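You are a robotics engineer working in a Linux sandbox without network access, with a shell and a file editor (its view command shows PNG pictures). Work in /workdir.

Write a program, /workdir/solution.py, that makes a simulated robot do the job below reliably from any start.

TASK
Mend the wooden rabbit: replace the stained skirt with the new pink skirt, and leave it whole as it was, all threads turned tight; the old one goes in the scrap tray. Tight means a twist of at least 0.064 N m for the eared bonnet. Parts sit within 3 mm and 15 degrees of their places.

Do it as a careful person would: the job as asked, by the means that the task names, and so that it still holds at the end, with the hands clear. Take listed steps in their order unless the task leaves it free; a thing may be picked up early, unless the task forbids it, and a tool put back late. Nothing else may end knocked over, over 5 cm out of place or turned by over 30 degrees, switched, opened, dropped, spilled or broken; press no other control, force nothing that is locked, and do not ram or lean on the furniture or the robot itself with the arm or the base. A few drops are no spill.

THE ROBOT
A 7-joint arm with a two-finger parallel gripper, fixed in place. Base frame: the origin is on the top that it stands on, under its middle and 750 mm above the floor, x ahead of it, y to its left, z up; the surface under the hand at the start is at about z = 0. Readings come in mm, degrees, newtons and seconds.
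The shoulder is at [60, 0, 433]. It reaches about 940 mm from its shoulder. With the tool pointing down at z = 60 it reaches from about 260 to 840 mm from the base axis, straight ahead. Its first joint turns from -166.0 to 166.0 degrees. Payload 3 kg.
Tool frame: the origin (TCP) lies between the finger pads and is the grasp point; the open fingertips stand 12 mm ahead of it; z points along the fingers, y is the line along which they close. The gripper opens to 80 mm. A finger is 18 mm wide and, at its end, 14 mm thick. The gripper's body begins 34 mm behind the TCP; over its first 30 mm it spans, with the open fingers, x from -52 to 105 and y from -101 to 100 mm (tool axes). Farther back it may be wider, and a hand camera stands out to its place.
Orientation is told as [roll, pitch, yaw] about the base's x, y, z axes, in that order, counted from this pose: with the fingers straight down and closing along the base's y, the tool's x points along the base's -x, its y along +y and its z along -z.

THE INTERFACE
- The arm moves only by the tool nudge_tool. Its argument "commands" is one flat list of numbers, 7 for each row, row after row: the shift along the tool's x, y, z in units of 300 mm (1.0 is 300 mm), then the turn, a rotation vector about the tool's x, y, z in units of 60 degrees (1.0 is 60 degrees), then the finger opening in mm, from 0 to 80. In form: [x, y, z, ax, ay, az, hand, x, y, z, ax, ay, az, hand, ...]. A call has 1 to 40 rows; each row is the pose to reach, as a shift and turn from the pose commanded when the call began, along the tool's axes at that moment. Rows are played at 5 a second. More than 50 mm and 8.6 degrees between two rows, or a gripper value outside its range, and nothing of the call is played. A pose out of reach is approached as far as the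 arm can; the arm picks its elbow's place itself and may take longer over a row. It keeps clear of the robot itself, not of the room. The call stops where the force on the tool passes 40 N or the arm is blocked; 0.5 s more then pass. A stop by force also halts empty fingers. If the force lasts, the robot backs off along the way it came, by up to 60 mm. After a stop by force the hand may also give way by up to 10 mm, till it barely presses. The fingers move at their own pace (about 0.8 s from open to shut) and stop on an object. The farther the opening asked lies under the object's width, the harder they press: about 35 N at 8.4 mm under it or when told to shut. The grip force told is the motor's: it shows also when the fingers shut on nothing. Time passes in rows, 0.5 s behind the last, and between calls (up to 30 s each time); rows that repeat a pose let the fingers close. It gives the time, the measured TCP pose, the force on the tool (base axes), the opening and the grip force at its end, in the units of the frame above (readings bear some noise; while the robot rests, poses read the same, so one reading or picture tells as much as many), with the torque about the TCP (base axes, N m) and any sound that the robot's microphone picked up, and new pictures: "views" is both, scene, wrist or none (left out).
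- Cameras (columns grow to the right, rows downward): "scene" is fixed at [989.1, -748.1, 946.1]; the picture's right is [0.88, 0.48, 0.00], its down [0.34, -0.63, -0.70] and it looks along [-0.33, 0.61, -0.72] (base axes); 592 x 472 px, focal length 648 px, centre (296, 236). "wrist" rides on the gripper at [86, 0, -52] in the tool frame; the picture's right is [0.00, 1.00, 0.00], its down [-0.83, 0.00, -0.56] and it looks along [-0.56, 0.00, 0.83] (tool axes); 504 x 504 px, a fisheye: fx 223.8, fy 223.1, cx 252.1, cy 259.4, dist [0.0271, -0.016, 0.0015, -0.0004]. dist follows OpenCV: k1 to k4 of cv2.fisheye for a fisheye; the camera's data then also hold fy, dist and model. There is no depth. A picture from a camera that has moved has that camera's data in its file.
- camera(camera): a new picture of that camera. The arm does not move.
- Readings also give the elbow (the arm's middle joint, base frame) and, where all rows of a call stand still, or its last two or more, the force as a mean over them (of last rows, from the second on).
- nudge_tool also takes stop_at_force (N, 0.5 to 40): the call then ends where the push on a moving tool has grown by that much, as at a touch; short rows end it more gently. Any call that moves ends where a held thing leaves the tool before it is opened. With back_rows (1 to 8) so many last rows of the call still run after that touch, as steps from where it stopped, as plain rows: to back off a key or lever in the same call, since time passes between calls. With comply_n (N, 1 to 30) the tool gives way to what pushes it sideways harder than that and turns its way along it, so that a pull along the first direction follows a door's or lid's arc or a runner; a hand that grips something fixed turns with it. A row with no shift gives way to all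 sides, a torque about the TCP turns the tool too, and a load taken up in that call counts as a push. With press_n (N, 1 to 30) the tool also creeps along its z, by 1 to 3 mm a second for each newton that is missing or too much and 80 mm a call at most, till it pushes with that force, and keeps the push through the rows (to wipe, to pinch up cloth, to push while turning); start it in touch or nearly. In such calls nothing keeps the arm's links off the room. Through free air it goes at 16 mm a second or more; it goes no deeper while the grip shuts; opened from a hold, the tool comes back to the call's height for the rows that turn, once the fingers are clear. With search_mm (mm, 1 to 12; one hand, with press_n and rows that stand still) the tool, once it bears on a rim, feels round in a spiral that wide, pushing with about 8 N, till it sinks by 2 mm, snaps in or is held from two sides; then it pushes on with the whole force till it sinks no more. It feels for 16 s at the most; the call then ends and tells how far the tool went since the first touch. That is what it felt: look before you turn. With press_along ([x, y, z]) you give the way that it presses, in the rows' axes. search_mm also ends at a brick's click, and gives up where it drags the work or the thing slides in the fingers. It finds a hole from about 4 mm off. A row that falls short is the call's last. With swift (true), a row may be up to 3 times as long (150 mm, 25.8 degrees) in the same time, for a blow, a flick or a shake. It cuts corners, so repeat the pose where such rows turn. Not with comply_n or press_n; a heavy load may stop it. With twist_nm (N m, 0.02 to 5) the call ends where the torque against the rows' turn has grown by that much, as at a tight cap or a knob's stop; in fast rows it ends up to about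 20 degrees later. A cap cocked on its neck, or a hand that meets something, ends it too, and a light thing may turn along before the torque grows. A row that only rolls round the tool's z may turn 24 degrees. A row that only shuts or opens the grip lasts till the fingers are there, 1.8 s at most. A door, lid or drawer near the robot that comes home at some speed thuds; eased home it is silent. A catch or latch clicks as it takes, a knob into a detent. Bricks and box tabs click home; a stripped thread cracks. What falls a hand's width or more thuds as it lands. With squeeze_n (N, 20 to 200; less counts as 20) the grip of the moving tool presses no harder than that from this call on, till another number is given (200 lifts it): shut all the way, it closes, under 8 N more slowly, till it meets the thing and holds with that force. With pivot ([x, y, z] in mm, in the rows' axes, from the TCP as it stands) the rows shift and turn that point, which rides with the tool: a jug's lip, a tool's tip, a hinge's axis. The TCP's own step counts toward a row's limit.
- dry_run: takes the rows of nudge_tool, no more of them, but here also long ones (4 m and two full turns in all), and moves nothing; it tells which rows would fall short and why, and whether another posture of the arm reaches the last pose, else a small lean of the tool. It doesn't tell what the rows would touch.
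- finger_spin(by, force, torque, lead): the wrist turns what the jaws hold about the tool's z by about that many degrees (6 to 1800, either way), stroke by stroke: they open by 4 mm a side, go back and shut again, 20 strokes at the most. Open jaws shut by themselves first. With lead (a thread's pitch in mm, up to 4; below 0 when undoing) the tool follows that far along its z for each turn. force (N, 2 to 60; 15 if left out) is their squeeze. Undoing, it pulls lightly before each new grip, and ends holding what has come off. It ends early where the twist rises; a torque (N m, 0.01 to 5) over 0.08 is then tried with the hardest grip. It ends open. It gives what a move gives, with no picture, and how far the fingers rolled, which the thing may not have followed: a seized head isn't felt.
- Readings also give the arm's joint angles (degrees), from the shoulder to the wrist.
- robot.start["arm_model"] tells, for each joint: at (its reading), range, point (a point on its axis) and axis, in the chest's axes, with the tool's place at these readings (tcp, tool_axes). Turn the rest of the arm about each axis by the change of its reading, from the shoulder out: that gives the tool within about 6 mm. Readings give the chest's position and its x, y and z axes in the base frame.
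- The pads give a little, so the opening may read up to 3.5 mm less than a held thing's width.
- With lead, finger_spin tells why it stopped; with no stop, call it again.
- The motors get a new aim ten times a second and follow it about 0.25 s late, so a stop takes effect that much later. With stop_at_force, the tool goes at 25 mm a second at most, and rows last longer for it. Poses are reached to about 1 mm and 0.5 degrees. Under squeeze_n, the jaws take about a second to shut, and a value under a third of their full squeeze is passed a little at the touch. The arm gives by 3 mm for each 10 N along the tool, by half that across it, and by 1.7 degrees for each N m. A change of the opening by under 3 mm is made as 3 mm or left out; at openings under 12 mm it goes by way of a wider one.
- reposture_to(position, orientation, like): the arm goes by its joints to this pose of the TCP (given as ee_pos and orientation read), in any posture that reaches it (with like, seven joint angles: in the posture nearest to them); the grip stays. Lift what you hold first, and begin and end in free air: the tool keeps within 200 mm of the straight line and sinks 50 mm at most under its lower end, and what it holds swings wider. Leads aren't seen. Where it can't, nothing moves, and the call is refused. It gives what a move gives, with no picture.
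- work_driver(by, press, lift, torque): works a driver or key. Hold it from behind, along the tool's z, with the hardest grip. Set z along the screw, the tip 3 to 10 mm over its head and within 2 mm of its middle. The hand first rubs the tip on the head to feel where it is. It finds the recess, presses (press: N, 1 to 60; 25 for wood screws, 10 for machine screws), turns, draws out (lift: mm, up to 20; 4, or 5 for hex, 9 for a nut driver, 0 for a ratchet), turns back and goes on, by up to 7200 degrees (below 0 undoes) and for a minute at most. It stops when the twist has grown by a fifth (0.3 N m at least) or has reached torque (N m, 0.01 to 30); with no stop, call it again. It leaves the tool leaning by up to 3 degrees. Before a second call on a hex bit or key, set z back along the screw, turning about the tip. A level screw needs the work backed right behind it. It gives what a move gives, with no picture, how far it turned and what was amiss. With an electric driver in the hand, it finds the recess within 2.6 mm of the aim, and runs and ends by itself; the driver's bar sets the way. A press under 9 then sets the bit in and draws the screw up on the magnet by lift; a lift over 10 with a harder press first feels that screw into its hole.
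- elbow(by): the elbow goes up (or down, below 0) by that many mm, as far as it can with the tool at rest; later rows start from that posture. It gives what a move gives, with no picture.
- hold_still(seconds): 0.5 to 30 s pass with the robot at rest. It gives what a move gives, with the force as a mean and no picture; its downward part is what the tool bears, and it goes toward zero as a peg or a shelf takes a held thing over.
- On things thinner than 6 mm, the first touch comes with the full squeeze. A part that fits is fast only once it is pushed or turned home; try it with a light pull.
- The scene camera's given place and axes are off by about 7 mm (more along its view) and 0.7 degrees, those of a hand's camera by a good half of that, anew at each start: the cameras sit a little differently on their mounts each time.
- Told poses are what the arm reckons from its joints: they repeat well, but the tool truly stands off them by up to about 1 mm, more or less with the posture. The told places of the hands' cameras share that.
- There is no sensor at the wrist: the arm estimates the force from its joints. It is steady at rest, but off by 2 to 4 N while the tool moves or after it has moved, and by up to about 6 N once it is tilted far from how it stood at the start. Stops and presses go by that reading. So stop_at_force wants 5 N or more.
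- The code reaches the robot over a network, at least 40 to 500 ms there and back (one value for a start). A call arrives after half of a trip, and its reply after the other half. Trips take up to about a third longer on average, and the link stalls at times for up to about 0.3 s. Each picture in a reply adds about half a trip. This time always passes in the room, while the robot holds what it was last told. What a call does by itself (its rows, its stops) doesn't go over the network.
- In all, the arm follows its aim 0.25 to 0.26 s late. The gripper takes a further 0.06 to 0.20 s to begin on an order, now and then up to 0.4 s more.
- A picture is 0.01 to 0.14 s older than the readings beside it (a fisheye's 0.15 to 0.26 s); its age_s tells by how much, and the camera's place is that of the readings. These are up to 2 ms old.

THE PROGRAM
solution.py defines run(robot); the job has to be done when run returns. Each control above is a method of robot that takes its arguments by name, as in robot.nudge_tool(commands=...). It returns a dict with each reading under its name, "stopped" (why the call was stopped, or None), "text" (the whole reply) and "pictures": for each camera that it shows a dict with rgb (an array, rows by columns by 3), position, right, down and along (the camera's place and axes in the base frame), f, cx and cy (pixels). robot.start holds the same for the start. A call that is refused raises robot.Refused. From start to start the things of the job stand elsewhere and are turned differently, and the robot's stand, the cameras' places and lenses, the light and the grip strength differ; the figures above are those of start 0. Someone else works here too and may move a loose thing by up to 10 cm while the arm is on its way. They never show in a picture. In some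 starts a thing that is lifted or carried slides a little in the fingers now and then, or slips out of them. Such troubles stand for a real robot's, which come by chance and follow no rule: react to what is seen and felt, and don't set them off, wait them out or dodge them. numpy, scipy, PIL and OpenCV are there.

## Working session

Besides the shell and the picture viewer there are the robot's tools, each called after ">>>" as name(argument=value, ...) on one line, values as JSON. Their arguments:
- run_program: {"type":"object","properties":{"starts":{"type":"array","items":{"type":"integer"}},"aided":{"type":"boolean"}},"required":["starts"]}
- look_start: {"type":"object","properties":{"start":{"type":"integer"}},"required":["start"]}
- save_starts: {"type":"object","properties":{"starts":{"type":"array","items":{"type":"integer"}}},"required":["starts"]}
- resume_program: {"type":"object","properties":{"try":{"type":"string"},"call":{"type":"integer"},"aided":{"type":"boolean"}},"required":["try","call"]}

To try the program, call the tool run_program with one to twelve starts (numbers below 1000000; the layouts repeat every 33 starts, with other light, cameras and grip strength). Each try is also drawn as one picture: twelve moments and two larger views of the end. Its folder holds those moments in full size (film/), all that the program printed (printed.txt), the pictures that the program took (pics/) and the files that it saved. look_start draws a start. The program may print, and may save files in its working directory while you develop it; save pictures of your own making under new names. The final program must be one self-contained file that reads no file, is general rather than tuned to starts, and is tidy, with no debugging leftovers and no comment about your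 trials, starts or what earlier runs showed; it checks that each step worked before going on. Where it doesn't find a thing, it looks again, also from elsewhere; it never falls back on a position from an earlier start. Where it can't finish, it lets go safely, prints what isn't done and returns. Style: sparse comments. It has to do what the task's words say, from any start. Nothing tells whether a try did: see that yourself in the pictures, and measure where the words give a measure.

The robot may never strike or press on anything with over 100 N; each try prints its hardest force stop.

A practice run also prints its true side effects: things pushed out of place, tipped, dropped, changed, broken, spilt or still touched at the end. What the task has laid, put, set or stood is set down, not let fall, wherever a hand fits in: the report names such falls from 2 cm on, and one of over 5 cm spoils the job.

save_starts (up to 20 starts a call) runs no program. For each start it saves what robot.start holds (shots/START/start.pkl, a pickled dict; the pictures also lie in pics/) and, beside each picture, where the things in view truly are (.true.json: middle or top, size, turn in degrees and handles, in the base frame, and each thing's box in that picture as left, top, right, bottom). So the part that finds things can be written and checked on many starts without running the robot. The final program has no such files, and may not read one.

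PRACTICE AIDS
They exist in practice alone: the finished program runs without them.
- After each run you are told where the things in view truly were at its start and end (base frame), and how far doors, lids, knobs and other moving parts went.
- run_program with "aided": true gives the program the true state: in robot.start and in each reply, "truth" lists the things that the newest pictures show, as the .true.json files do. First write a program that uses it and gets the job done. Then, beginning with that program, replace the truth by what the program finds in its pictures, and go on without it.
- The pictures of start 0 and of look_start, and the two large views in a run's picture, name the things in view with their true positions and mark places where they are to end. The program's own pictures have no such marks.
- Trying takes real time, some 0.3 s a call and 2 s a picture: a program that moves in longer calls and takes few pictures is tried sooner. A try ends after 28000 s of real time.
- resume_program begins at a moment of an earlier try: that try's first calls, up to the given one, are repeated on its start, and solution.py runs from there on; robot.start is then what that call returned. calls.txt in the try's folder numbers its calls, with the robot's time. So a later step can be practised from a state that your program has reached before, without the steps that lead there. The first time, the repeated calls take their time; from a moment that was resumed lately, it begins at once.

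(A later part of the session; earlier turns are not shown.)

```bash
cd /workdir; cat src/70_look*
```

```text
# ---------------------------------------------------------------- keeping track of things

# Places for the hand camera to look from: how far beside the thing, and how high.
HIGH, LOW, BESIDE = ((120, 620), (300, 600)), ((110, 428), (240, 413)), ((180, 300),)
NEAR, CLOSE = ((130, 225), (170, 205)), ((135, 150), (165, 170))
GAZES = ((0, 90), (0, 105), (180, 55), (180, 40), (90, 60), (270, 60))
# How freely a fit may shift (mm) and turn (degrees) a thing.
UPRIGHT, NUDGED, TUMBLED = np.array([8, 8, 0, 0, 0, 10]), np.array([8, 8, 0, 0, 0, 3]), np.array([5, 5, 2, 10, 10, 10])
IN_HAND, ON_ROD = np.array([3, 0.5, 3, 0.7, 4, 5]), np.array([0.5, 0.5, 2, 0, 0, 10])


class Scout(Bench):
    def __init__(self, robot):
        self.robot, arm = robot, Arm(robot)
        super().__init__(arm, Room(np.zeros(3), np.array(robot.start["pictures"]["scene"]["position"])))
        self.first = View(robot.start["pictures"]["wrist"], arm.cast), arm.tcp, arm.tool
        self.lost, self.way, self.failed = [], None, []

    def go(self, ways):
        """Takes the hand to the beginning of the best of the ways that it can get to."""
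        def cost(way):
            return way.cost + sum(6 * np.exp(-np.abs(way.q - q).max() / 20) for q in self.failed if q.shape == way.q.shape)

        for self.way in sorted(ways, key=cost)[:15]:
            goal, load = self.way.q[0], 45 * bool(self.held)
            routes = (self.planner.route(goal, self.things, load, inland) for inland in (35, 0, -999)[0 if load else 2:])
            route = next(filter(None, routes), None)
            try:
                for q in route or ():
                    self.arm.reposture(q)
            except self.robot.Refused:
                continue
            if route:
                return self.way
        raise Trouble("the arm finds no clear way")

    def tour(self, centre, tiers, spread=330):
        """One view from each of the tiers, so that they show as much as can be of the place round the centre."""
        arm, (first, p, R) = self.arm, self.first
        ways = []
        for tier in set(tiers):
            for side, (reach, height), (spin, dip) in product(range(0, 360, 30), tier, GAZES):
                tool, lens = aim(side + spin, dip), at(centre, height) + reach * ray(side)
                ways.append(make_way((lens, tier), 0, [(lens - tool @ CAMERA, tool)]))
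        ways = self.planner.rank(ways, self.things, load=45 * bool(self.held), limit=300)
        probes = (square(420, 60).reshape(-1, 1, 3) + np.outer((40, 150, 260), UP)).reshape(-1, 3) * spread / 330
        need = np.exp(-(np.linalg.norm(probes[:, :2] + 0.3 * spread * unit(centre[:2]), axis=1) / spread) ** 2)
        probes += centre
        sights = [first.sample(first.open, (probes[None] - way.p[0]) @ way.R[0] @ R.T + p)[1][0]
                  * unit(way.choice[0] - probes)[:, 2] ** 2 for way in ways]
        taken, views = [], []

        def cost(way, sight, tier):
            novelty = min((np.linalg.norm(way.choice[0] - old.choice[0]) / min(200, 1.5 * spread)
                           + np.linalg.norm(rotvec(way.R[0] @ old.R[0].T)) / 90 for old in taken), default=0)
            travel = np.abs(way.q[0] - arm.q).max() / 150 + np.linalg.norm(way.q[0] - arm.q) / 400
            strain = 6 * np.exp(-arm.kin.margin(way.q[0]) / 7)
            line = np.linspace(centre + 25 * UP, way.choice[0], 30)[3:]
            hidden = (self.room.heights[self.room.cells(line)] > line[:, 2]).any() and spread < 200
            return 9 * (way.choice[1] != tier) + 5 * hidden + travel + strain - novelty - 6 * sight @ need / need.sum()

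        for tier in tiers:
            for way, sight in zip(ways, sights):
                way.cost = cost(way, sight, tier)
            taken.append(self.go(ways))
            need *= 1 - 0.6 * next(sight for way, sight in zip(ways, sights) if way is taken[-1])
            views.append(self.look())
        return views

    def scene(self):
        picture = self.robot.camera(camera="scene")["pictures"]["scene"]
        return View(picture, colour_cast(picture))

    def survey(self):
        """Finds the rabbit, the pink skirt and the tray, corrects the hand camera's mount and maps the rest."""
        rabbit = [Thing("stand", np.zeros(3))] + [Thing(name, PARTS[name].seat * UP) for name in ("stained skirt", *ORDER[1:])]
        pink, tray = Thing("pink skirt", np.zeros(3)), Thing("tray", np.zeros(3))
        views, mount = [self.first[0]], self.arm.mount
        for attempt in range(3):
            search([self.scene()], rabbit, np.zeros(3), 950)
            self.room = self.planner.room = Room(rabbit[0].p, self.room.lens)
            views += self.tour(rabbit[0].p, (HIGH,) * 4 + (LOW,) * 3)
            reach = 450 + 200 * attempt
            if search(views, rabbit, rabbit[0].p, reach - 300) > 0.24 and search(views, [pink], rabbit[0].p, reach, rabbit) > 0.24:
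                fit(views, [rabbit, [pink]], UPRIGHT, mount=mount, windows=(8, 5, 4, 3))
                if search(views, [tray], rabbit[0].p, reach, [*rabbit, pink]) > 0.4:
                    if fit(views, [rabbit, [pink], [tray]], UPRIGHT, mount=mount, windows=(4, 3, 2)).min() > 0.5:
                        self.stack, self.loose = rabbit, [pink, tray]
                        self.room.chart(views, [rabbit[0], pink, tray])
                        return
            views, mount[:] = [], 0
        raise Trouble("the rabbit, the pink skirt and the tray were not all found")

    def track(self):
        if self.held:
            self.held.R = self.arm.tool @ self.grip.R.T
            self.held.p = self.arm.tcp - self.held.R @ self.grip.p

    def look(self):
        view = self.arm.look()
        self.track()
        return view

    def hiders(self, group):
        names = [thing.name for thing in group]
        return [thing for thing in [*self.things, self.held] if thing and thing.name not in names]

    def match(self, views, group, play, windows=(8, 5, 3, 2), frame=np.eye(3)):
        """Fits copies of the group to the views. Gives them with a score from 0 to 2, by outline and by colour."""
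        trial, others = [thing.copy() for thing in group], self.hiders(group)
        outline = fit(views, [trial], play, others, windows=windows, frame=frame)[0]
        colour = resemblance(views, trial, others)[0]
        return (outline + colour) * (outline > 0.5 and colour > 0.15), trial

    @staticmethod
    def adopt(group, trial):
        for thing, new in zip(group, trial):
            thing.p, thing.R = new.p, new.R

    def shows(self, view, group):
        sketch = Sketch(view, group, self.hiders(group), size=50)
        return (sketch.mine & sketch.open).sum() > 0.25 * Sketch(view, group, size=50).mine.sum()

    def locate(self, group, views=None, slack=10):
        """Measures the group's place unless it is hidden; it counts as lost if it isn't about where it was."""
        views = [view for view in views or [self.look()] if self.shows(view, group)]
        if not views:
            return
        score, trial = self.match(views, group, NUDGED, (10, 6, 3, 2))
        if not score or np.linalg.norm(trial[0].p - group[0].p) > slack:
            self.lost.append(group[0])
            raise Trouble(f"the {group[0].name} is not where it was")
        self.adopt(group, trial)

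    def find_fixture(self, thing):
        """Looks for the rabbit or the tray round where it was."""
        group = self.stack if thing is self.stand else [thing]
        views = self.tour(thing.p, (LOW,) * 3, 220)
        trial = [member.copy() for member in group]
        search(views, trial, thing.p, 200, self.hiders(group))
        score, trial = self.match(views, trial, UPRIGHT)
        if not score:
            raise Trouble(f"the {thing.name} is not in sight")
        self.adopt(group, trial)

    def seated(self, views, part):
        """The score and pose of the part on its seat, facing the way that is most like the views."""
        seat = part.p if part is self.stand else at(self.stand.p, PARTS[part.name].seat)
        axes = [part.R] if part.name in ROUND and part.tilt < 1 else attitudes(part, [0], 30)
        trials = likest(views, part, [seat], axes, self.hiders([part]), 0, 1)
        rivals = [trial for trial in trials if abs(wrap(trial.facing - trials[0].facing)) > 90]
        score, (pose,) = max((self.match(views, [trial], ON_ROD, (5, 3, 2)) for trial in trials[:2] + rivals[:1]), key=lambda m: m[0])
        return score, pose

    def dropped(self, views, part, centre, reach):
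        """The score and rough pose of the part on the table, however it lies."""
        taken = [thing for thing in self.loose if thing.name != "tray"]
        places = [self.floor(p) for p in sightings(views, part, centre, reach, 12)
                  if self.room.inland[self.room.cells(p)] > -20 and all(thing.footprint(p) > 5 for thing in taken)]
        axes = [*attitudes(part, [0], 120), *attitudes(part, [95], 90)]
        trials = likest(views, part, places[:5], axes, self.hiders([part]), 16, 4)
        return max(((resemblance(views, [trial], self.hiders([part]))[0], trial) for trial in trials[:1]), default=(0, part))

    def head_matches(self, views, place, others):
        """Scores and poses for the head, which is placed as a ball first and then turned by its marks."""
        ball = likest(views, Thing("ball", place), [place], [np.eye(3)], others, 12, 2)[0]
        fit(views, [[ball]], TUMBLED * (1, 1, 1, 0, 0, 0), others)
        for marks, R in head_attitudes(views, ball.middle):
            head = Thing("head", ball.middle - 20 * UP).shift(0, R, ball.middle)
            score, pose = self.match(views, [head], TUMBLED / 2, (4, 3, 2))
            yield score and max(score + 0.3 * marks, 0.1), pose

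    def lying(self, views, part):
        """The score and pose of a part whose place on the table is roughly known."""
        place, others, matches = self.floor(part.middle), self.hiders([part]), []
        if part.name == "head":
            matches += self.head_matches(views, place, others)
        else:
            tilts = (35, 65, 90, 115, 145) if part.name == "bodice" else (90, 110)
            for group, count in (([0], 3), ([180] * (part.name not in ("bonnet", "collar")), 2), (tilts, 6)):
                trials = likest(views, part, [place], attitudes(part, group, 30), others, 9, 3)
                matches += [self.match(views, [trial], TUMBLED) for trial in trials[:count]]
        score, (pose,) = max(matches, key=lambda m: m[0])
        if pose.tilt < 10 or pose.tilt > 170 and part.name == "collar":
            score, (pose,) = self.match(views, [Thing(part.name, self.floor(pose.middle), pose.facing)], UPRIGHT, (4, 3, 2))
        return score, pose

    def find_part(self, part):
        """Looks for a part that has dropped or been moved. Tells whether it is on the rod."""
        if part in self.loose:
            self.loose.remove(part)
        centre, views = at(part.middle, 0), []
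        next_up = len(self.stack) <= len(ORDER) and PARTS[part.name].seat == PARTS[ORDER[len(self.stack) - 1]].seat
        for tiers, reach in (((LOW,) * 3, 220), ((HIGH,) * 3 + (LOW,) * 2, 480)):
            views += self.tour(centre, tiers, min(reach, 330))
            score, stack = self.match(views, self.stack, NUDGED)
            self.adopt(self.stack, stack if score else self.stack)
            on_rod, seated = self.seated(views, part) if next_up else (0, part)
            like, rough = self.dropped(views, part, centre, reach)
            if on_rod and resemblance(views, [seated], self.stack)[0] > 0.8 * like:
                self.adopt([part], [seated])
                self.stack.append(part)
                return True
            if like > 0.2:
                self.loose.append(rough)
                try:
                    score, pose = self.lying(self.tour(at(rough.middle, 0), (NEAR,) + (CLOSE,) * 3, 60), rough)
                finally:
                    self.loose.remove(rough)
                if score:
                    self.adopt([part], [pose])
                    self.loose.append(part)
                    return False
        raise Trouble(f"the {part.name} is not in sight")

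    def check_grip(self, view):
        """Measures how the held part sits in the fingers, where it may slide and swivel. Tells whether it was seen."""
        tcp, tool = self.arm.tcp, self.arm.tool
        play = IN_HAND * (0.05 if self.held.name == "head" else 1, 1, 1, 1, 1, 1)  # a ball's outline tells little of its distance

        def trial(slide, swivel):
            part = self.held.copy().shift(-slide * UP, turn(swivel * tool[:, 1]), tcp)
            score, pose = self.match([view], [part], play, (12, 8, 4, 3), np.stack([ahead(tool), tool[:, 1], UP], 1))
            return score - 0.1 * bool(slide or swivel), pose

        score, pose = trial(0, 0)
        if score < 1.3:
            score, pose = max((trial(*slip) for slip in product((0, 8, 17, 27, 38), range(-40, 41, 10))), key=lambda m: m[0])
        if score > 0:
            self.adopt([self.held], pose)
            self.grip = Grip.of(self.held, tcp, tool)
        return score > 0
```

```bash
cd /workdir; cat src/80_job*
```

```text
# ---------------------------------------------------------------- the job

PITCH, THREAD, PRESS, TRIES = 1.0, 1080, 1.3, 40
RISE = PITCH * THREAD / 360
FEELERS = [np.zeros(3), *(2 * ray(np.arange(0, 360, 60))), *(4 * ray(np.arange(15, 360, 36)))]


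class Job(Scout):
    """`wrong` is the lowest part that has to come off the rod, `turns` how many degrees the bonnet is screwed on."""

    def __init__(self, robot):
        super().__init__(robot)
        self.wrong, self.turns = None, THREAD
        self.upset = self.fit_grip = self.scrapped = self.tight = self.unchecked = False

    def work(self):
        for _ in range(TRIES):
            try:
                while self.step():
                    pass
                return
            except Trouble as trouble:
                print(f"{trouble}; trying again")
                if self.way and not self.lost and not isinstance(trouble, Slip):
                    self.failed.append(self.way.q)
                self.upset, self.way = True, None
        raise Trouble("too much went wrong")

    def step(self):
        """Does what comes next; tells whether there was anything to do."""
        if self.upset:
            self.recover()
        elif not self.stack:
            self.survey()
            self.wrong = self.stack[1]
        elif self.lost:
            self.find(self.lost[0])
        elif self.held and self.fit_grip and self.held.name == "stained skirt":
            self.scrap()
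        elif self.held and self.fit_grip and self.held.name == self.next_part():
            self.put_on()
        elif self.held:
            self.park()
        elif self.unchecked:
            self.inspect()
        elif self.wrong in self.stack:
            self.take_off(self.stack[-1])
        elif self.next_part():
            self.fetch(self.named(self.next_part()))
        elif not self.tight:
            self.tighten()
        else:
            return False
        return True

    def next_part(self):
        if self.wrong in self.stack or len(self.stack) > len(ORDER):
            return None
        return ORDER[len(self.stack) - 1] if self.scrapped else "stained skirt"

    def recover(self):
        """Sees whether the part is still in the hand, and takes the hand up into free air."""
        arm = self.arm
        arm.wait(1)
        self.track()
        if self.held and arm.width < arm.least:
            self.lost.append(self.held)
            self.held = None
        if not self.held:
            arm.least = -1
            arm.fingers(max(arm.opening, 66))
        self.upset = False
        clear = max([ABOVE] + [thing.p[2] + thing.height + 20 for thing in self.stack if thing.footprint(arm.p) < 50])
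        if arm.p[2] < clear - 3:
            arm.reach(at(arm.p, clear), force=9)

    def find(self, thing):
        if thing.name in ("stand", "tray"):
            self.find_fixture(thing)
        elif self.find_part(thing) and self.wrong not in self.stack and (thing.name == "stained skirt" or self.askew(thing)):
            self.wrong = thing
        self.lost.remove(thing)

    def askew(self, part):
        return part.name not in ROUND and abs(wrap(part.facing - self.stand.facing)) > 10

    def pinch(self, name, width):
        self.arm.fingers(0)
        if abs(self.arm.width - width) > 4 if width else self.arm.width < 4:
            raise Trouble(f"the fingers missed the {name}")

    def grasp(self, part, fit_grip=True):
        """Shuts the fingers on the part, which they centre."""
        arm = self.arm
        try:
            self.pinch(part.name, fit_grip and PARTS[part.name].width)
        except Trouble:
            self.lost += [part] * (part in self.loose)
            raise
        across = arm.tool[:, 1]
        part.shift(at(across, 0) * (across @ (arm.tcp - part.middle)))
        (self.stack if part in self.stack else self.loose).remove(part)
        self.held, self.grip, self.fit_grip = part, Grip.of(part, arm.tcp, arm.tool), fit_grip
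        arm.least = 0.5 * arm.width
        self.wrong = None if part is self.wrong else self.wrong

    def put(self, onto, pose):
        """Counts the held part as standing at the pose."""
        self.adopt([self.held], [pose])
        onto.append(self.held)
        self.held, self.arm.least = None, -1

    def descend(self, grip, part, slide=0, thing=None):
        """Goes down to just over the grip on the part, which lies as the thing does that is measured on the way."""
        arm, thing = self.arm, thing or part
        for stage in (0, 1):
            before = thing.copy()
            self.locate([thing])
            if part is not thing:
                part.shift(thing.p - before.p)
            way = table_way(grip, part, slide=slide)
            arm.move(at(way.p[stage], arm.p[2]), way.R[0])
            arm.reach(way.p[1] if stage == 0 else way.p[2] + 3 * UP if part is thing else way.p[2] + 12 * UP)
        return way

    def lift_away(self, slide=0):
        arm = self.arm
        if slide:
            arm.reach(arm.p + 4 * UP - slide * ahead(arm.R))
        arm.reach(at(arm.p, 80))
        arm.move(at(arm.p, HOVER))

    def fetch(self, part):
        arm, others = self.arm, self.besides(part)
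        ways = [] if part.name == "stained skirt" else self.fit_ways(part, others, self.onward_ways(part))
        fit_grip = bool(ways) and ways[0].cost < 22 or part.name == "stained skirt" and part.tilt < 1
        if not (fit_grip and ways):
            ways = self.free_ways(part, others)
        grip, _, slide = self.go(ways).choice
        arm.fingers(PARTS[part.name].opening if fit_grip else 76)
        way = self.descend(grip, part, slide)
        if arm.feel(way.p[2], step=1.5, force=5):
            arm.move(arm.p + 0.7 * UP)
        self.grasp(part, fit_grip)
        self.lift_away(slide)

    def park(self):
        arm, part = self.arm, self.held
        self.check_grip(self.look())
        ways = self.parking_ways(part, self.grip, *self.reserve(part)) if self.fit_grip else self.regrip_ways(part, self.grip)
        planned = self.go(ways or self.parking_ways(part, self.grip))
        seen = self.check_grip(self.look())
        pose = landing(part, self.grip, np.degrees(np.arctan2(-arm.R[2, 2], arm.R[2, 0])) + np.arange(-6, 7))[1]
        pose.shift(at(planned.choice[1].middle, 0), turn(bearing(ahead(arm.R)) * UP))
        p, R = self.grip.on(pose)
        arm.move(at(p, HOVER), R)
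        arm.lower(p, 8 if seen else 45)
        self.put(self.loose, stood_up(pose) if pose.tilt < 70 else pose)
        self.lost += [part] * (pose.tilt > 5)
        arm.fingers(PARTS[part.name].opening if self.fit_grip else 76)
        self.lift_away()
        if not self.lost:
            self.locate([part])

    def scrap(self):
        arm, part, tray = self.arm, self.held, self.named("tray")
        self.check_grip(self.look())
        ways = self.tray_ways(part, self.grip)
        self.fit_grip = bool(ways)
        pose = self.go(ways).choice[1].copy()
        self.descend(self.grip, pose, thing=tray)
        arm.lower(self.grip.on(pose)[0], 8)
        self.put(self.loose, stood_up(pose, TRAY_FLOOR))
        arm.fingers(63)
        self.lift_away()
        self.locate([part], slack=18)
        self.scrapped = True

    def over_rod(self, part, grips=None, spins=(0,)):
        """Takes the hand over the rod, measuring the rabbit on the way. Gives the way down and its choices."""
        arm = self.arm
        grip, facing, window = self.go(self.rod_ways(part, grips, spins)).choice
        facing -= self.stand.facing
        if not self.held:
            arm.fingers(PARTS[part.name].opening)
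        for stage in (0, 1):
            view = self.look()
            if self.held:
                self.fit_grip = self.check_grip(view) and self.held.tilt < 25
                if not self.fit_grip:
                    raise Trouble(f"the {part.name} has slid in the fingers")
                grip = self.grip
            self.locate(self.stack, [view])
            way = rod_way(part.name, grip, self.stand, facing + self.stand.facing, window)
            arm.move(way.p[stage], way.R[0])
            if stage == 0:
                arm.reach(way.p[1])
        return way

    def screw(self, way, angle):
        """Turns the gripped bonnet in strokes. Pressing on it keeps the stand from turning along."""
        arm, bonnet, sense, roll = self.arm, self.stack[-1], np.sign(angle), -way.choice[2]
        while angle:
            if 90 - sense * roll < min(abs(angle), 30):
                arm.fingers(PARTS["bonnet"].opening)
                arm.roll(-180 * sense, rate=20)
                roll -= 180 * sense
                self.pinch("bonnet", PARTS["bonnet"].width)
            stroke = sense * min(abs(angle), 100 - sense * roll)
            arm.roll(stroke, PRESS, PITCH, 8 if abs(angle) > 60 else 3)
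            bonnet.shift(PITCH * stroke / 360 * UP, turn(stroke * UP), bonnet.p)
            angle, roll, self.turns = angle - stroke, roll + stroke, max(self.turns - stroke, 0)

    def grip_bonnet(self):
        way = self.over_rod(self.stack[-1])
        self.arm.reach(way.p[2] + PITCH * (THREAD - self.turns) / 360 * UP)
        self.arm.settle()
        self.pinch("bonnet", PARTS["bonnet"].width)
        self.tight, self.unchecked = False, True
        return way

    def leave_rod(self, way):
        arm = self.arm
        arm.reach(at(arm.p, ABOVE))
        arm.move(arm.p, way.R[0])
        arm.move(way.p[0])

    def take_off(self, part):
        arm = self.arm
        if part.name != "bonnet":
            way = self.over_rod(part)
            arm.reach(way.p[-1])
            self.grasp(part)
            return self.leave_rod(way)
        way = self.grip_bonnet()
        self.screw(way, self.turns + 40 if self.turns else 180)
        low, wrong = arm.p, self.wrong
        self.grasp(part)
        arm.move(at(low, ABOVE), step=2)
        lifted, view = [thing.copy().shift((ABOVE - low[2] - 1) * UP) for thing in self.stack], self.look()
        if self.match([view], lifted, NUDGED / 8)[0] > self.match([view], self.stack, NUDGED / 8)[0]:
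            arm.move(low - PRESS * UP, step=1)
            self.put(self.stack, Thing(part.name, at(self.stand.p, PARTS[part.name].seat + RISE), part.facing))
            self.wrong = wrong
            raise Trouble("the bonnet is still on its thread")
        self.leave_rod(way)

    def thread(self, p):
        """Feels the held part's hole onto the rod; at p the part would stand on the rod's tip."""
        arm = self.arm
        arm.settle()
        for offset in FEELERS:
            arm.move(p + offset + 4 * UP)
            for rubbed in (False, True):
                if rubbed:
                    arm.wiggle(at(p + offset, arm.tcp[2] - 2))
                arm.feel(p + offset - 12 * UP, step=1.5, force=5)
                if arm.tcp[2] < p[2] - 5:
                    return offset
            arm.move(at(arm.p, p[2] + 4))
        self.fit_grip = False
        raise Trouble(f"the {self.held.name} would not go onto the rod")

    def put_on(self):
        arm, part = self.arm, self.held
        self.check_grip(self.look())
        spins = ANY_SIDE if part.name in ROUND else (0,)
        if not self.rod_ways(part, [self.grip], spins):
            self.fit_grip = False
            return
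        way = self.over_rod(part, [self.grip], spins)
        facing = way.choice[1]
        offset = self.thread(self.grip.on(Thing(part.name, at(self.stand.p, ROD), facing))[0])
        pose = Thing(part.name, at(self.stand.p, PARTS[part.name].seat), facing)
        if part.name == "bonnet":
            arm.lower(way.p[2] + offset + RISE * UP)
            self.put(self.stack, pose.shift(RISE * UP))
            self.turns, self.unchecked = 0, True
            self.screw(way, 40 - THREAD)
        else:
            for p, R in zip(way.p[2:-1], way.R[2:-1]):
                arm.reach(p + offset, R, force=9, squeeze_n=20 if part.name == "pink skirt" else 200)
            arm.lower(way.p[-1] + offset)
            self.put(self.stack, pose)
            self.unchecked = part.name == "head"
        arm.fingers(PARTS[part.name].opening)
        self.leave_rod(way)

    def tighten(self):
        """Turns the bonnet home. It is tight once it drags the whole rabbit round against the table's friction."""
        bonnet, facing, owed = self.stack[-1], self.stand.facing, THREAD - self.turns
        owed += wrap(bonnet.facing - facing - owed, 180)
        owed += 180 * (owed < -16)
        self.turns = THREAD - owed
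        way = self.grip_bonnet()
        self.screw(way, 40 - owed if owed > 60 else -max(owed, 0) - 11)
        self.arm.fingers(PARTS["bonnet"].opening)
        self.leave_rod(way)
        self.inspect()
        self.tight = owed <= 60 and wrap(facing - self.stand.facing) > 5.5
        if not self.tight:
            raise Trouble("the bonnet is not tight yet")
        if self.askew(bonnet) and self.wrong not in self.stack:
            self.wrong = bonnet

    def inspect(self):
        """Measures the rabbit from all sides; a part that sits askew or too high has to be put on again."""
        views = self.tour(at(self.stand.p, 90), (BESIDE,) * 3 + (LOW,), 90)
        self.locate(self.stack, views)
        for part in [part for part in self.stack if part.name not in ROUND]:
            if part.name == "head" and part is not self.stack[-1]:
                part.R = self.stand.R  # the bonnet's brim hides its face
                continue
            score, pose = self.seated(views, part)
            if score:
                part.R = pose.R
                if part.name in ("bodice", "head") and self.wrong not in self.stack:
                    self.wrong = part if self.askew(part) or abs(pose.p[2] - PARTS[part.name].seat) > 2.5 else None
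        self.unchecked = False

    def give_up(self):
        """Sets down what the hand holds, if it can, and tells what is left undone."""
        try:
            self.recover()
            if self.held:
                self.fit_grip = False
                self.park()
        except Trouble as trouble:
            print(f"The hand could not be cleared: {trouble}.")
        on = [part.name for part in self.stack[1:]]
        undone = [f"the {name} is not on the rabbit" for name in ORDER if name not in on]
        undone += ["the stained skirt is not in the tray"] * (not self.scrapped) + ["the bonnet is not tight"] * (not self.tight)
        print("Not done: " + ("; ".join(undone) or "the rabbit has not been checked") + ".")


def run(robot):
    job = Job(robot)
    try:
        job.work()
    except Trouble as trouble:
        print(f"Giving up: {trouble}.")
        job.give_up()
```

```bash
cd /workdir; cat src/12_shapes* src/15_view* src/17_fit*
```

```text
# ---------------------------------------------------------------- the things of the job

TABLE, GREEN, GREY, WHITE, PINK, BLUE, YELLOW, STAINED, BEIGE, SLATE, PURPLE, DARK, STEEL = range(13)
# Logarithms of red to green, of blue to green, and of the brightness to the table's.
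TONES = {TABLE: (0.26, -0.37, 0), GREEN: (-0.39, -0.44, -0.45), GREY: (0.05, -0.04, 0), WHITE: (0.02, -0.05, 0.4),
         PINK: (0.39, 0.1, 0), BLUE: (-0.42, 0.3, -0.1), YELLOW: (0.1, -0.44, 0), STAINED: (0.19, -0.06, -0.2),
         BEIGE: (0.07, -0.16, 0), SLATE: (-0.04, 0.02, -0.35)}


def drum(colour, low, high, foot, top=None):
    flare = 0 if top is None else top - foot
    return colour, low * UP, np.diag([1.0, 1, high - low]), (foot ** 2, 2 * foot * flare, flare ** 2), (0, 1)


def blob(colour, centre, radii, spin=(0, 0, 0), span=(-1, 1)):
    return colour, np.array(centre, float), turn(spin) * radii, (1, 0, -1), span


def pair(colour, centre, radii, spin=(0, 0, 0)):
    return [blob(colour, np.multiply(centre, (1, s, 1)), radii, np.multiply(spin, (s, 1, s))) for s in (1, -1)]


def slat(centre, radii, spin):
    return SLATE, np.array(centre, float), turn(spin) * radii, (1, 0, 0), (-1, 1)


def bore(height):
    return drum(DARK, -0.05, height + 0.05, 3.4)


def skirt(cloth, band):
    return [drum(cloth, 0, 14, 28), drum(cloth, 14, 38.3, 28, 20.1), drum(band, 38.3, 50, 17.4), bore(50)]


# Solids in each thing's own axes: x to its front, z up from the middle of its foot.
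SHAPES = {
    "stand": [drum(GREEN, 0, 9.2, 52), drum(GREY, 9, 22, 18.6), *pair(GREY, (25.5, 11.8, 16.8), (18.2, 8.4, 5)),
              drum(STEEL, 22, 169.3, 3), drum(STEEL, 169.3, 171, 3, 2.2)],
    "stained skirt": skirt(STAINED, BEIGE),
    "pink skirt": skirt(PINK, WHITE),
    "bodice": [drum(BLUE, 0, 26.8, 16, 17.8), drum(BLUE, 26.8, 38, 17.8, 12.6), bore(38),
               *pair(BLUE, (0, 19.6, 28.2), (6.6, 5.9, 7)),
               *pair(GREY, (6, 21.2, 20.2), (4.8, 4.3, 13.5), (0, -31, 0)),
               *pair(GREY, (16.8, 14.9, 11.6), (10.4, 5.3, 3.5), (0, 0, -36))],
    "collar": [drum(WHITE, 0, 10, 21.2), bore(10)],
    "head": [blob(GREY, (0, 0, 20.45), (22.6, 22.6, 24), span=(-0.852, 0.815)), bore(40),
             blob(WHITE, (17.9, 0, 15.6), (12.5, 11.8, 9.2)), blob(PINK, (29.3, 0, 15), (2.3, 3, 2.5)),
             *pair(DARK, (18.4, 9.4, 27.7), (2.6, 2.6, 2.6))],
    "ball": [blob(GREY, (0, 0, 20), (22.9, 22.9, 22.9))],
    "bonnet": [drum(YELLOW, 0, 3.1, 27), drum(PURPLE, 3.1, 7.9, 15.6), drum(YELLOW, 7.9, 17.4, 14.8),
               drum(YELLOW, 17.4, 21.5, 14.8, 11.9), *pair(GREY, (0, 9.4, 42), (3.6, 6.9, 24.7), (-9, 0, 0)),
               *pair(PINK, (2.1, 9.7, 43.7), (2, 4.3, 18), (-9, 0, 0))],
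    "tray": [slat((0, 0, 2), (2, 50, 59), (0, 90, 0)),
             *(slat((0, y, 11), (12, 2.5, 59), (0, 90, 0)) for y in (-48.5, 48.5)),
             *(slat((x, 0, 11), (2.5, 12, 49), (90, 0, 0)) for x in (-58.5, 58.5))],
}
SIZES = {"stand": (52, 171), "stained skirt": (28, 50), "pink skirt": (28, 50), "bodice": (29, 38),
         "collar": (22, 10), "head": (31, 40), "ball": (31, 40), "bonnet": (27, 66), "tray": (78, 22)}
ROUND = ("stained skirt", "pink skirt", "collar")


def surface(shape):
    rings = [(ray(np.arange(0, 360, 20)) * np.sqrt(max(a + b * z + c * z * z, 0)) + z * UP) @ axes.T + centre
             for _, centre, axes, (a, b, c), span in shape for z in np.linspace(*span, 7)]
    return np.vstack(rings)


SURFACES = {name: surface(shape) for name, shape in SHAPES.items()}


class Thing:
    def __init__(self, name, p, facing=0):
        self.name, self.shape = name, SHAPES[name]
        self.radius, self.height = SIZES[name]
        self.colour = self.shape[0][0]
        self.reach = np.hypot(self.radius, self.height / 2) + 1
        self.p, self.R = np.array(p, float), turn(facing * UP)

    @property
    def middle(self):
        return self.p + self.R[:, 2] * self.height / 2

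    @property
    def facing(self):
        return bearing(self.R[:, 0])

    @property
    def tilt(self):
        return float(np.degrees(np.arccos(np.clip(self.R[2, 2], -1, 1))))

    def cage(self):
        ring = ray(np.arange(0, 360, 30)) * self.radius
        return np.vstack([ring, ring + self.height * UP]) @ self.R.T + self.p

    def footprint(self, points):
        """How far beside the thing the points lie."""
        x, y, _ = np.moveaxis((points - self.middle) @ turn(self.facing * UP), -1, 0)
        return np.maximum(np.abs(x) - 60, np.abs(y) - 50) if self.name == "tray" else np.hypot(x, y) - self.radius

    def distance(self, points):
        x, y, z = np.moveaxis((points - self.p) @ self.R, -1, 0)
        if self.name == "tray":
            return np.hypot(np.abs(np.maximum(np.abs(x) - 58.5, np.abs(y) - 48.5)), np.maximum(z - 20.5, 0)) - 1.5
        bulk = [(52, 10), (42, 22), (3, 171)] if self.name == "stand" else [(self.radius, self.height)]
        return np.min([np.hypot(np.maximum(np.hypot(x, y) - radius, 0), np.maximum(np.maximum(z - height, -z), 0))
                       for radius, height in bulk], 0)

    def shift(self, by, spin=np.eye(3), pivot=0):
        self.p, self.R = spin @ (self.p - pivot) + pivot + by, spin @ self.R
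        return self

    def copy(self):
        return copy.copy(self)

    def resting(self, place, R):
        """A copy with the axes R, its middle over the place and its lowest point at the place's height."""
        thing = self.copy()
        thing.p, thing.R = place - at(R[:, 2] * self.height / 2, (SURFACES[self.name] @ R[2]).min()), R
        return thing


# ---------------------------------------------------------------- pictures

def colour_cast(picture):
    """The tint of the bright, nearly grey pixels."""
    pixels = cv2.resize(picture["rgb"], None, fx=0.25, fy=0.25, interpolation=cv2.INTER_AREA).reshape(-1, 3)
    pixels = pixels[(pixels.max(1) < 245) & (pixels.min(1) > 20)].astype(float)
    tints, tint = np.log(pixels / pixels[:, 1:2]), np.zeros(3)
    for width in (0.2, 0.15, 0.1, 0.07, 0.05):
        weights = np.exp(-((tints - tint) ** 2).sum(1) / width ** 2 / 2) * pixels[:, 1] ** 3
        tint = weights @ tints / weights.sum()
    return np.exp(tint)


class View:
    """A picture with its camera. A mount corrects the camera's place and turn, in its own axes."""

    def __init__(self, picture, cast, mount=np.zeros(6), opening=80):
        self.picture, self.opening, self.dist = picture, opening, picture.get("dist")
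        self.centre = np.array([picture["cx"], picture["cy"]])
        self.focal = np.array([picture["f"], picture.get("fy", picture["f"])])
        self.rgb = (picture["rgb"] / cast).astype(np.float32)
        red, green, blue = np.moveaxis(cv2.GaussianBlur(self.rgb, (0, 0), 0.7) + 8, -1, 0)
        self.tone = np.log(np.dstack([red / green, blue / green, (red + green + blue) / 3]))
        wood = np.linalg.norm(self.tone[..., :2] - TONES[TABLE][:2], axis=-1) < 0.08
        light = np.median(self.tone[wood, 2]) if wood.sum() > 2000 else np.log(115)
        self.tone[..., 2] -= light
        self.contrast = self.rgb @ np.float32([[0.8, 0.5, 0.25], [-0.8, 0.5, 0.25], [0, -1, 0.25]]) * float(115 / np.exp(light))
        self.likenesses = {}
        self.remount(mount)

    def remount(self, mount):
        axes = Rotation.from_matrix([self.picture[key] for key in ("right", "down", "along")]).as_matrix()
        self.origin, self.axes = self.picture["position"] + mount[:3] @ axes, turn(mount[3:]) @ axes
        self.open = np.ones(self.rgb.shape[:2], np.float32)
        if self.dist is not None:
            pixels = np.dstack(np.indices(self.open.shape)[::-1])
            x, y, z = np.moveaxis(self.rays(pixels) @ axes.T @ CAMERA_AXES, -1, 0)
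            lens = CAMERA + mount[:3] @ CAMERA_AXES
            depth = (8 - lens[0]) / np.minimum(x, -1e-3)
            ahead, aside = lens[2] + z * depth, np.abs(lens[1] + y * depth) - self.opening / 2
            finger = (ahead < 16) & (aside > -7) & (aside < 20 - np.minimum(ahead, 0))
            self.open *= ~finger & (ahead > -27) & (np.linalg.norm(pixels - self.centre, axis=-1) < 243)

    def stretch(self, angle):
        return np.polyval([*self.dist[::-1], 1], angle ** 2)

    def project(self, points, mount=None):
        d = (points - self.origin) @ self.axes.T
        if mount is not None:
            d = (d - mount[:3]) @ turn(mount[3:]).T
        if self.dist is None:
            return d[..., :2] / np.maximum(d[..., 2:], 1e-3) * self.focal + self.centre
        side = np.hypot(d[..., :1], d[..., 1:2]) + 1e-9
        angle = np.minimum(np.arctan2(side, d[..., 2:]), 1.5)
        return d[..., :2] * (angle * self.stretch(angle) / side) * self.focal + self.centre

    def rays(self, pixels):
        xy = (pixels - self.centre) / self.focal
        if self.dist is None:
            return unit(np.concatenate([xy, np.ones_like(xy[..., :1])], -1)) @ self.axes
        bent = angle = np.linalg.norm(xy, axis=-1, keepdims=True)
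        for _ in range(3):
            angle = bent / self.stretch(angle)
        return np.concatenate([unit(xy) * np.sin(angle), np.cos(angle)], -1) @ self.axes

    def likeness(self, colour):
        if colour not in self.likenesses:
            spread = 0.045 + 0.13 * np.abs(TONES[colour][:2]), 0.8 if colour in (TABLE, SLATE) else 0.35
            off = (self.tone - np.float32(TONES[colour])) / np.hstack(spread).astype(np.float32)
            self.likenesses[colour] = np.exp(-(off ** 2).sum(-1) / 2)
        return self.likenesses[colour]

    def sample(self, image, points):
        """The image's values at the points, and whether the points are in sight."""
        pixels = self.project(points)
        seen = lookup(self.open, pixels)
        return lookup(image, pixels), seen > 0.99


def lookup(image, pixels, method=cv2.INTER_LINEAR):
    return cv2.remap(image, pixels.astype(np.float32), None, method)


# ---------------------------------------------------------------- matching shapes to pictures

MOUNT_PLAY = np.array([4, 4, 4, 0.5, 0.5, 0.5])


def hit(solid, origin, rays):
    """How far each ray goes to a solid x² + y² <= a + bz + cz², low <= z <= high."""
    _, centre, axes, (a, b, c), (low, high) = solid
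    inverse = np.linalg.inv(axes)
    (ox, oy, oz), (dx, dy, dz) = inverse @ (origin - centre), inverse @ rays.T
    A, B = dx * dx + dy * dy - c * dz * dz, ox * dx + oy * dy - (c * oz + b / 2) * dz
    C = ox * ox + oy * oy - a - b * oz - c * oz * oz
    with np.errstate(invalid="ignore", divide="ignore"):
        side, cap = (-B - np.sqrt(B * B - A * C)) / A, (np.where(dz < 0, high, low) - oz) / dz
        z = oz + side * dz
        depth = np.where((A * cap + 2 * B) * cap + C <= 0, cap, np.where((z >= low) & (z <= high), side, np.inf))
    return np.where(depth > 0, depth, np.inf)


class Sketch:
    """How the things should look in a view; `others` only hide them."""

    def __init__(self, view, things, others=(), size=170):
        corners = view.project(np.vstack([thing.cage() for thing in things]))
        low, high = np.maximum(corners.min(0) - 5, 0), np.minimum(corners.max(0) + 5, view.rgb.shape[1::-1])
        high = np.maximum(high, low + 5)
        self.step = np.sqrt(np.prod(high - low)) / size
        self.pixels = np.stack(np.meshgrid(*(np.arange(a, b, self.step) for a, b in zip(low, high))), -1)
        self.view, self.rays, self.middle = view, view.rays(self.pixels), things[0].middle
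        self.depth = np.full(self.rays.shape[:2], np.inf)
        self.colour, self.owner, self.solid = np.full((3, *self.depth.shape), -1)
        for i, thing in enumerate([*things, *others]):
            sight = thing.middle - view.origin
            near = self.rays @ sight > np.sqrt(max(sight @ sight - thing.reach ** 2, 0))
            if near.any():
                origin, rays = (view.origin - thing.p) @ thing.R, self.rays[near] @ thing.R
                depths = np.array([hit(solid, origin, rays) for solid in thing.shape])
                front = depths.min(0) < self.depth[near]
                near[near] = front
                self.depth[near], self.owner[near] = depths.min(0)[front], i
                self.solid[near] = depths.argmin(0)[front]
                self.colour[near] = np.array([solid[0] for solid in thing.shape])[depths.argmin(0)[front]]
        self.open = lookup(view.open, self.pixels) > 0.99
        self.mine = (self.owner >= 0) & (self.owner < len(things))

    def patches(self):
        """Sample points for each colour of the things, and for the table round them."""
        reach = np.linalg.norm(self.middle - self.view.origin) / self.view.focal[0] * self.step
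        rim = (self.owner < 0) & (ndimage.distance_transform_edt(~self.mine) * reach < 9)
        depth = np.where(rim, self.view.origin[2] / np.maximum(-self.rays[..., 2], 0.1), self.depth)
        for colour in TONES:
            patch = rim if colour == TABLE else self.mine & (self.colour == colour)
            if patch.sum() > 4:
                points = self.view.origin + self.rays[patch] * depth[patch][:, None]
                yield colour, np.sqrt(len(points)), points[::len(points) // 70 + 1]

    def outline(self):
        """Points where a colour ends: their places, outward normals in the picture, and owners."""
        found, cross = [], cv2.getStructuringElement(cv2.MORPH_CROSS, (3, 3))
        for colour in np.unique(self.colour[self.mine]):
            patch = (self.colour == colour) & self.mine
            beside = cv2.erode(np.where(self.colour == colour, 1e6, np.minimum(self.depth, 1e5)), cross)
            edge = patch & (beside < 1e6) & (beside > self.depth - 1.5) & self.open
            slope = np.gradient(cv2.GaussianBlur(patch.astype(np.float32), (0, 0), 1.5))
            normal = -unit(np.stack(slope[::-1], -1)[edge])
            pixels = self.pixels[edge] + normal * np.abs(normal).max(1, keepdims=True) * self.step / 2
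            places = self.view.origin + self.view.rays(pixels) * self.depth[edge][:, None]
            found.append((places, normal, self.owner[edge]))
        return [np.concatenate(column) for column in zip(*found)] or [np.zeros((0, 3)), np.zeros((0, 2)), np.zeros(0, int)]


def nearest_edges(view, pixels, normals, window):
    """For each pixel, how far along its normal the picture has an edge, and how clear that is."""
    steps = np.arange(-window - 1, window + 1.01, 0.5)
    lines = pixels[:, None] + steps[:, None] * normals[:, None]
    profile = sum(lookup(view.contrast, lines + s * normals[:, None, ::-1] * (1, -1), cv2.INTER_CUBIC) for s in (-1, 0, 1)) / 3
    slope = np.linalg.norm(profile[:, 2:] - profile[:, :-2], axis=-1)
    before, middle, after = slope[:, :-2], slope[:, 1:-1], slope[:, 2:]
    peaks = middle * (middle >= before) * (middle > after)
    best = np.arange(len(pixels)), (peaks * np.exp(-(steps[2:-2] / window) ** 2)).argmax(1)
    fine = (after[best] - before[best]) / np.maximum(4 * (2 * middle[best] - before[best] - after[best]), 1e-6)
    return steps[2:-2][best[1]] + np.clip(fine, -0.25, 0.25), np.clip(peaks[best] / 12 - 0.2, 0, 1)


def fit(views, groups, play, others=(), mount=None, windows=(5, 3, 2), frame=np.eye(3)):
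    """Moves each group of things, as one body, until its outline lies on the edges in the views.

    `play` is how freely a group may shift and turn along the frame's axes. A given camera mount is corrected too.
    Tells for each group which share of its outline was found."""
    things = [thing for group in groups for thing in group]
    member = np.repeat(np.arange(len(groups)), [len(group) for group in groups])
    spread = np.r_[np.tile(play, len(groups)), MOUNT_PLAY * (mount is not None)].reshape(-1, 6)
    free, total = spread > 0, np.zeros_like(spread)
    for window in windows:
        pivots = np.array([group[0].middle for group in groups])
        marks = []
        for view in views:
            for i, group in enumerate(groups):
                places, normals, _ = Sketch(view, group, [*others, *(t for t, k in zip(things, member) if k != i)]).outline()
                if len(places):
                    pixels = view.project(places)
                    offsets, weights = nearest_edges(view, pixels, normals, window)
                    marks.append((view, i, places - pivots[i], normals, (pixels * normals).sum(1) + offsets, weights))
        if not marks:
            return np.zeros(len(groups))

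        def misses(x):
            change = np.zeros_like(spread)
            change[free] = x * spread[free]
            change[:-1] = (change[:-1].reshape(-1, 3) @ frame.T).reshape(-1, 6)
            return change, [
                (view.project(arms @ turn(change[i, 3:]).T + pivots[i] + change[i, :3], change[-1]) * normals).sum(1) - goal
                for view, i, arms, normals, goal, _ in marks]

        weights = np.concatenate([mark[-1] for mark in marks])
        x = np.zeros(free.sum())
        errors = np.concatenate(misses(x)[1])
        J = np.stack([np.concatenate(misses(0.01 * e)[1]) - errors for e in np.eye(len(x))], 1) / 0.01
        for scale in np.array([1, 0.5, 0.25, 0.2, 0.2]) * window:
            Jw = J.T * weights / (1 + ((errors + J @ x) / scale) ** 2) ** 2 / 4
            x = -np.linalg.solve(Jw @ J + np.eye(len(x)), Jw @ errors + total[free])
        total[free] += x
        change, errors = misses(x)
        for thing, i in zip(things, member):
            thing.shift(change[i, :3], turn(change[i, 3:]), pivots[i])
        if mount is not None:
            mount += change[-1]
            for view in views:
                view.remount(mount)
    hits = [[(np.abs(e) < 1) & (mark[-1] > 0.2) for e, mark in zip(errors, marks) if mark[1] == i] for i in range(len(groups))]
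    return np.array([np.concatenate(h).mean() if h else 0 for h in hits])


def resemblance(views, group, others=(), shifts=np.zeros((1, 3)), rim=True):
    """How well the colours in the views agree with the group, for each shift of it; 0 to 1."""
    score, seen, full = np.zeros(len(shifts)), np.zeros(len(shifts)), 1e-6
    for view in views:
        patches = [patch for patch in Sketch(view, group, others, size=55).patches() if rim or patch[0] != TABLE]
        for colour, weight, points in patches:
            values, visible = view.sample(view.likeness(colour), points + shifts[:, None])
            weight = weight / sum(patch[1] for patch in patches)
            score += weight * (values * visible).mean(1)
            seen += weight * visible.mean(1)
            full += weight
    return score / np.maximum(seen, 0.5 * min(full, 1) + 1e-6)


def square(half, step):
    side = np.arange(-half, half + step / 2, step)
    return np.stack(np.meshgrid(side, side, [0.0], indexing="ij"), -1)[:, :, 0]


def sightings(views, thing, centre, reach, count):
    """The places where the table shows most of the thing's main colour."""
    grid = square(reach, 5) + at(centre, min(thing.height / 3, 15) if thing.name != "stand" else 5)
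    values, seen = np.moveaxis([view.sample(view.likeness(thing.colour), grid) for view in views], 1, 0)
    share = (values * seen).sum(0) / np.maximum(seen.sum(0), 0.6 * len(views))
    share = ndimage.gaussian_filter(share, thing.radius / 12) - 0.5 * ndimage.gaussian_filter(share, thing.radius / 4)
    peaks = (share == ndimage.maximum_filter(share, 9)) & (share > 0.02)
    return [at(p, thing.p[2]) for p in grid[peaks][np.argsort(-share[peaks])[:count]]]


def search(views, group, centre, reach, others=(), count=6):
    """Moves an upright group to where it is most like the views; tells how like."""
    lead = group[0]

    def trial(p, spin, half, step):
        moved = [thing.copy().shift(at(p - lead.p, 0), turn(spin * UP), lead.p) for thing in group]
        shifts = square(half, step).reshape(-1, 3)
        scores = resemblance(views, moved, others, shifts)
        return scores.max(), tuple(moved[0].p + shifts[scores.argmax()]), spin

    spins = range(0, 180, 15) if lead.name == "tray" else [0] if lead.name in ROUND else range(0, 360, 20)
    rough = range(0, 180, 45) if lead.name == "tray" else [0]
    trials = [trial(p, spin, 24, 4) for p in sightings(views, lead, centre, reach, count) for spin in rough]
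    if not trials:
        return 0
    score, p, spin = max(trial(np.array(max(trials)[1]), spin, 12, 2) for spin in spins)
    by, pivot = at(p - lead.p, 0), lead.p
    for thing in group:
        thing.shift(by, turn(spin * UP), pivot)
    return score


def attitudes(part, tilts, step):
    """Axes for a part that leans by one of the tilts, in every direction and with every side down."""
    for tilt in tilts:
        level = tilt in (0, 180)
        headings = [0] if level and part.name in ROUND else range(0, 360, step // (1 + level))
        rolls = [0] if level or part.name in ROUND else range(0, 360, step)
        for heading, roll in product(headings, rolls):
            yield Rotation.from_euler("ZYZ", (heading, tilt, roll), degrees=True).as_matrix()


def likest(views, part, places, axes, others, half, step):
    """The part resting near each of the places with each of the axes; the one most like the views first."""
    shifts, trials = square(half, step).reshape(-1, 3), []
    for place, R in product(places, axes):
        trial = part.resting(place, R)
        scores = resemblance(views, [trial], others, shifts)
        trials.append((scores.max(), trial.shift(shifts[scores.argmax()])))
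    return [trial for _, trial in sorted(trials, key=lambda pair: -pair[0])]


def head_attitudes(views, middle, count=5):
    """Axes for a head at this middle, with scores, by where its dark bore and eyes and its muzzle show."""
    axes = Rotation.random(30000, random_state=0).as_matrix()
    scores = np.zeros(len(axes))
    for view in views:
        light, scale = view.tone[..., 2], view.focal[0] / np.linalg.norm(middle - view.origin)
        dark = np.clip((cv2.GaussianBlur(light, (0, 0), 6 * scale) - cv2.GaussianBlur(light, (0, 0), 1.5 * scale)) / 0.4, 0, 1)
        for mark in np.array([(0, 0, -20), (0, 0, 20), (19.5, 10, 8), (19.5, -10, 8)]):
            points = middle + axes @ mark
            values, seen = view.sample(dark, points[None])
            front = (unit(points - middle) * unit(view.origin - points)).sum(1)
            scores += seen[0] * np.clip(4 * front - 1.2, 0, 1) * (values[0] - 0.3)
        grey = np.maximum(view.likeness(GREY), view.likeness(WHITE)) - view.likeness(TABLE)
        for mark in np.array([(27, 4, -4), (27, -4, -4), (26, 0, -8), (27, 0, 0)]):
            values, seen = view.sample(grey, (middle + axes @ mark)[None])
            scores += 0.2 * seen[0] * values[0] * (np.linalg.norm(np.cross(axes @ mark, unit(middle - view.origin)), axis=1) > 24)
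    for _ in range(count):
        best = scores.argmax()
        yield scores[best], axes[best]
        scores[(axes * axes[best]).sum((1, 2)) > 2.6] = -np.inf
```

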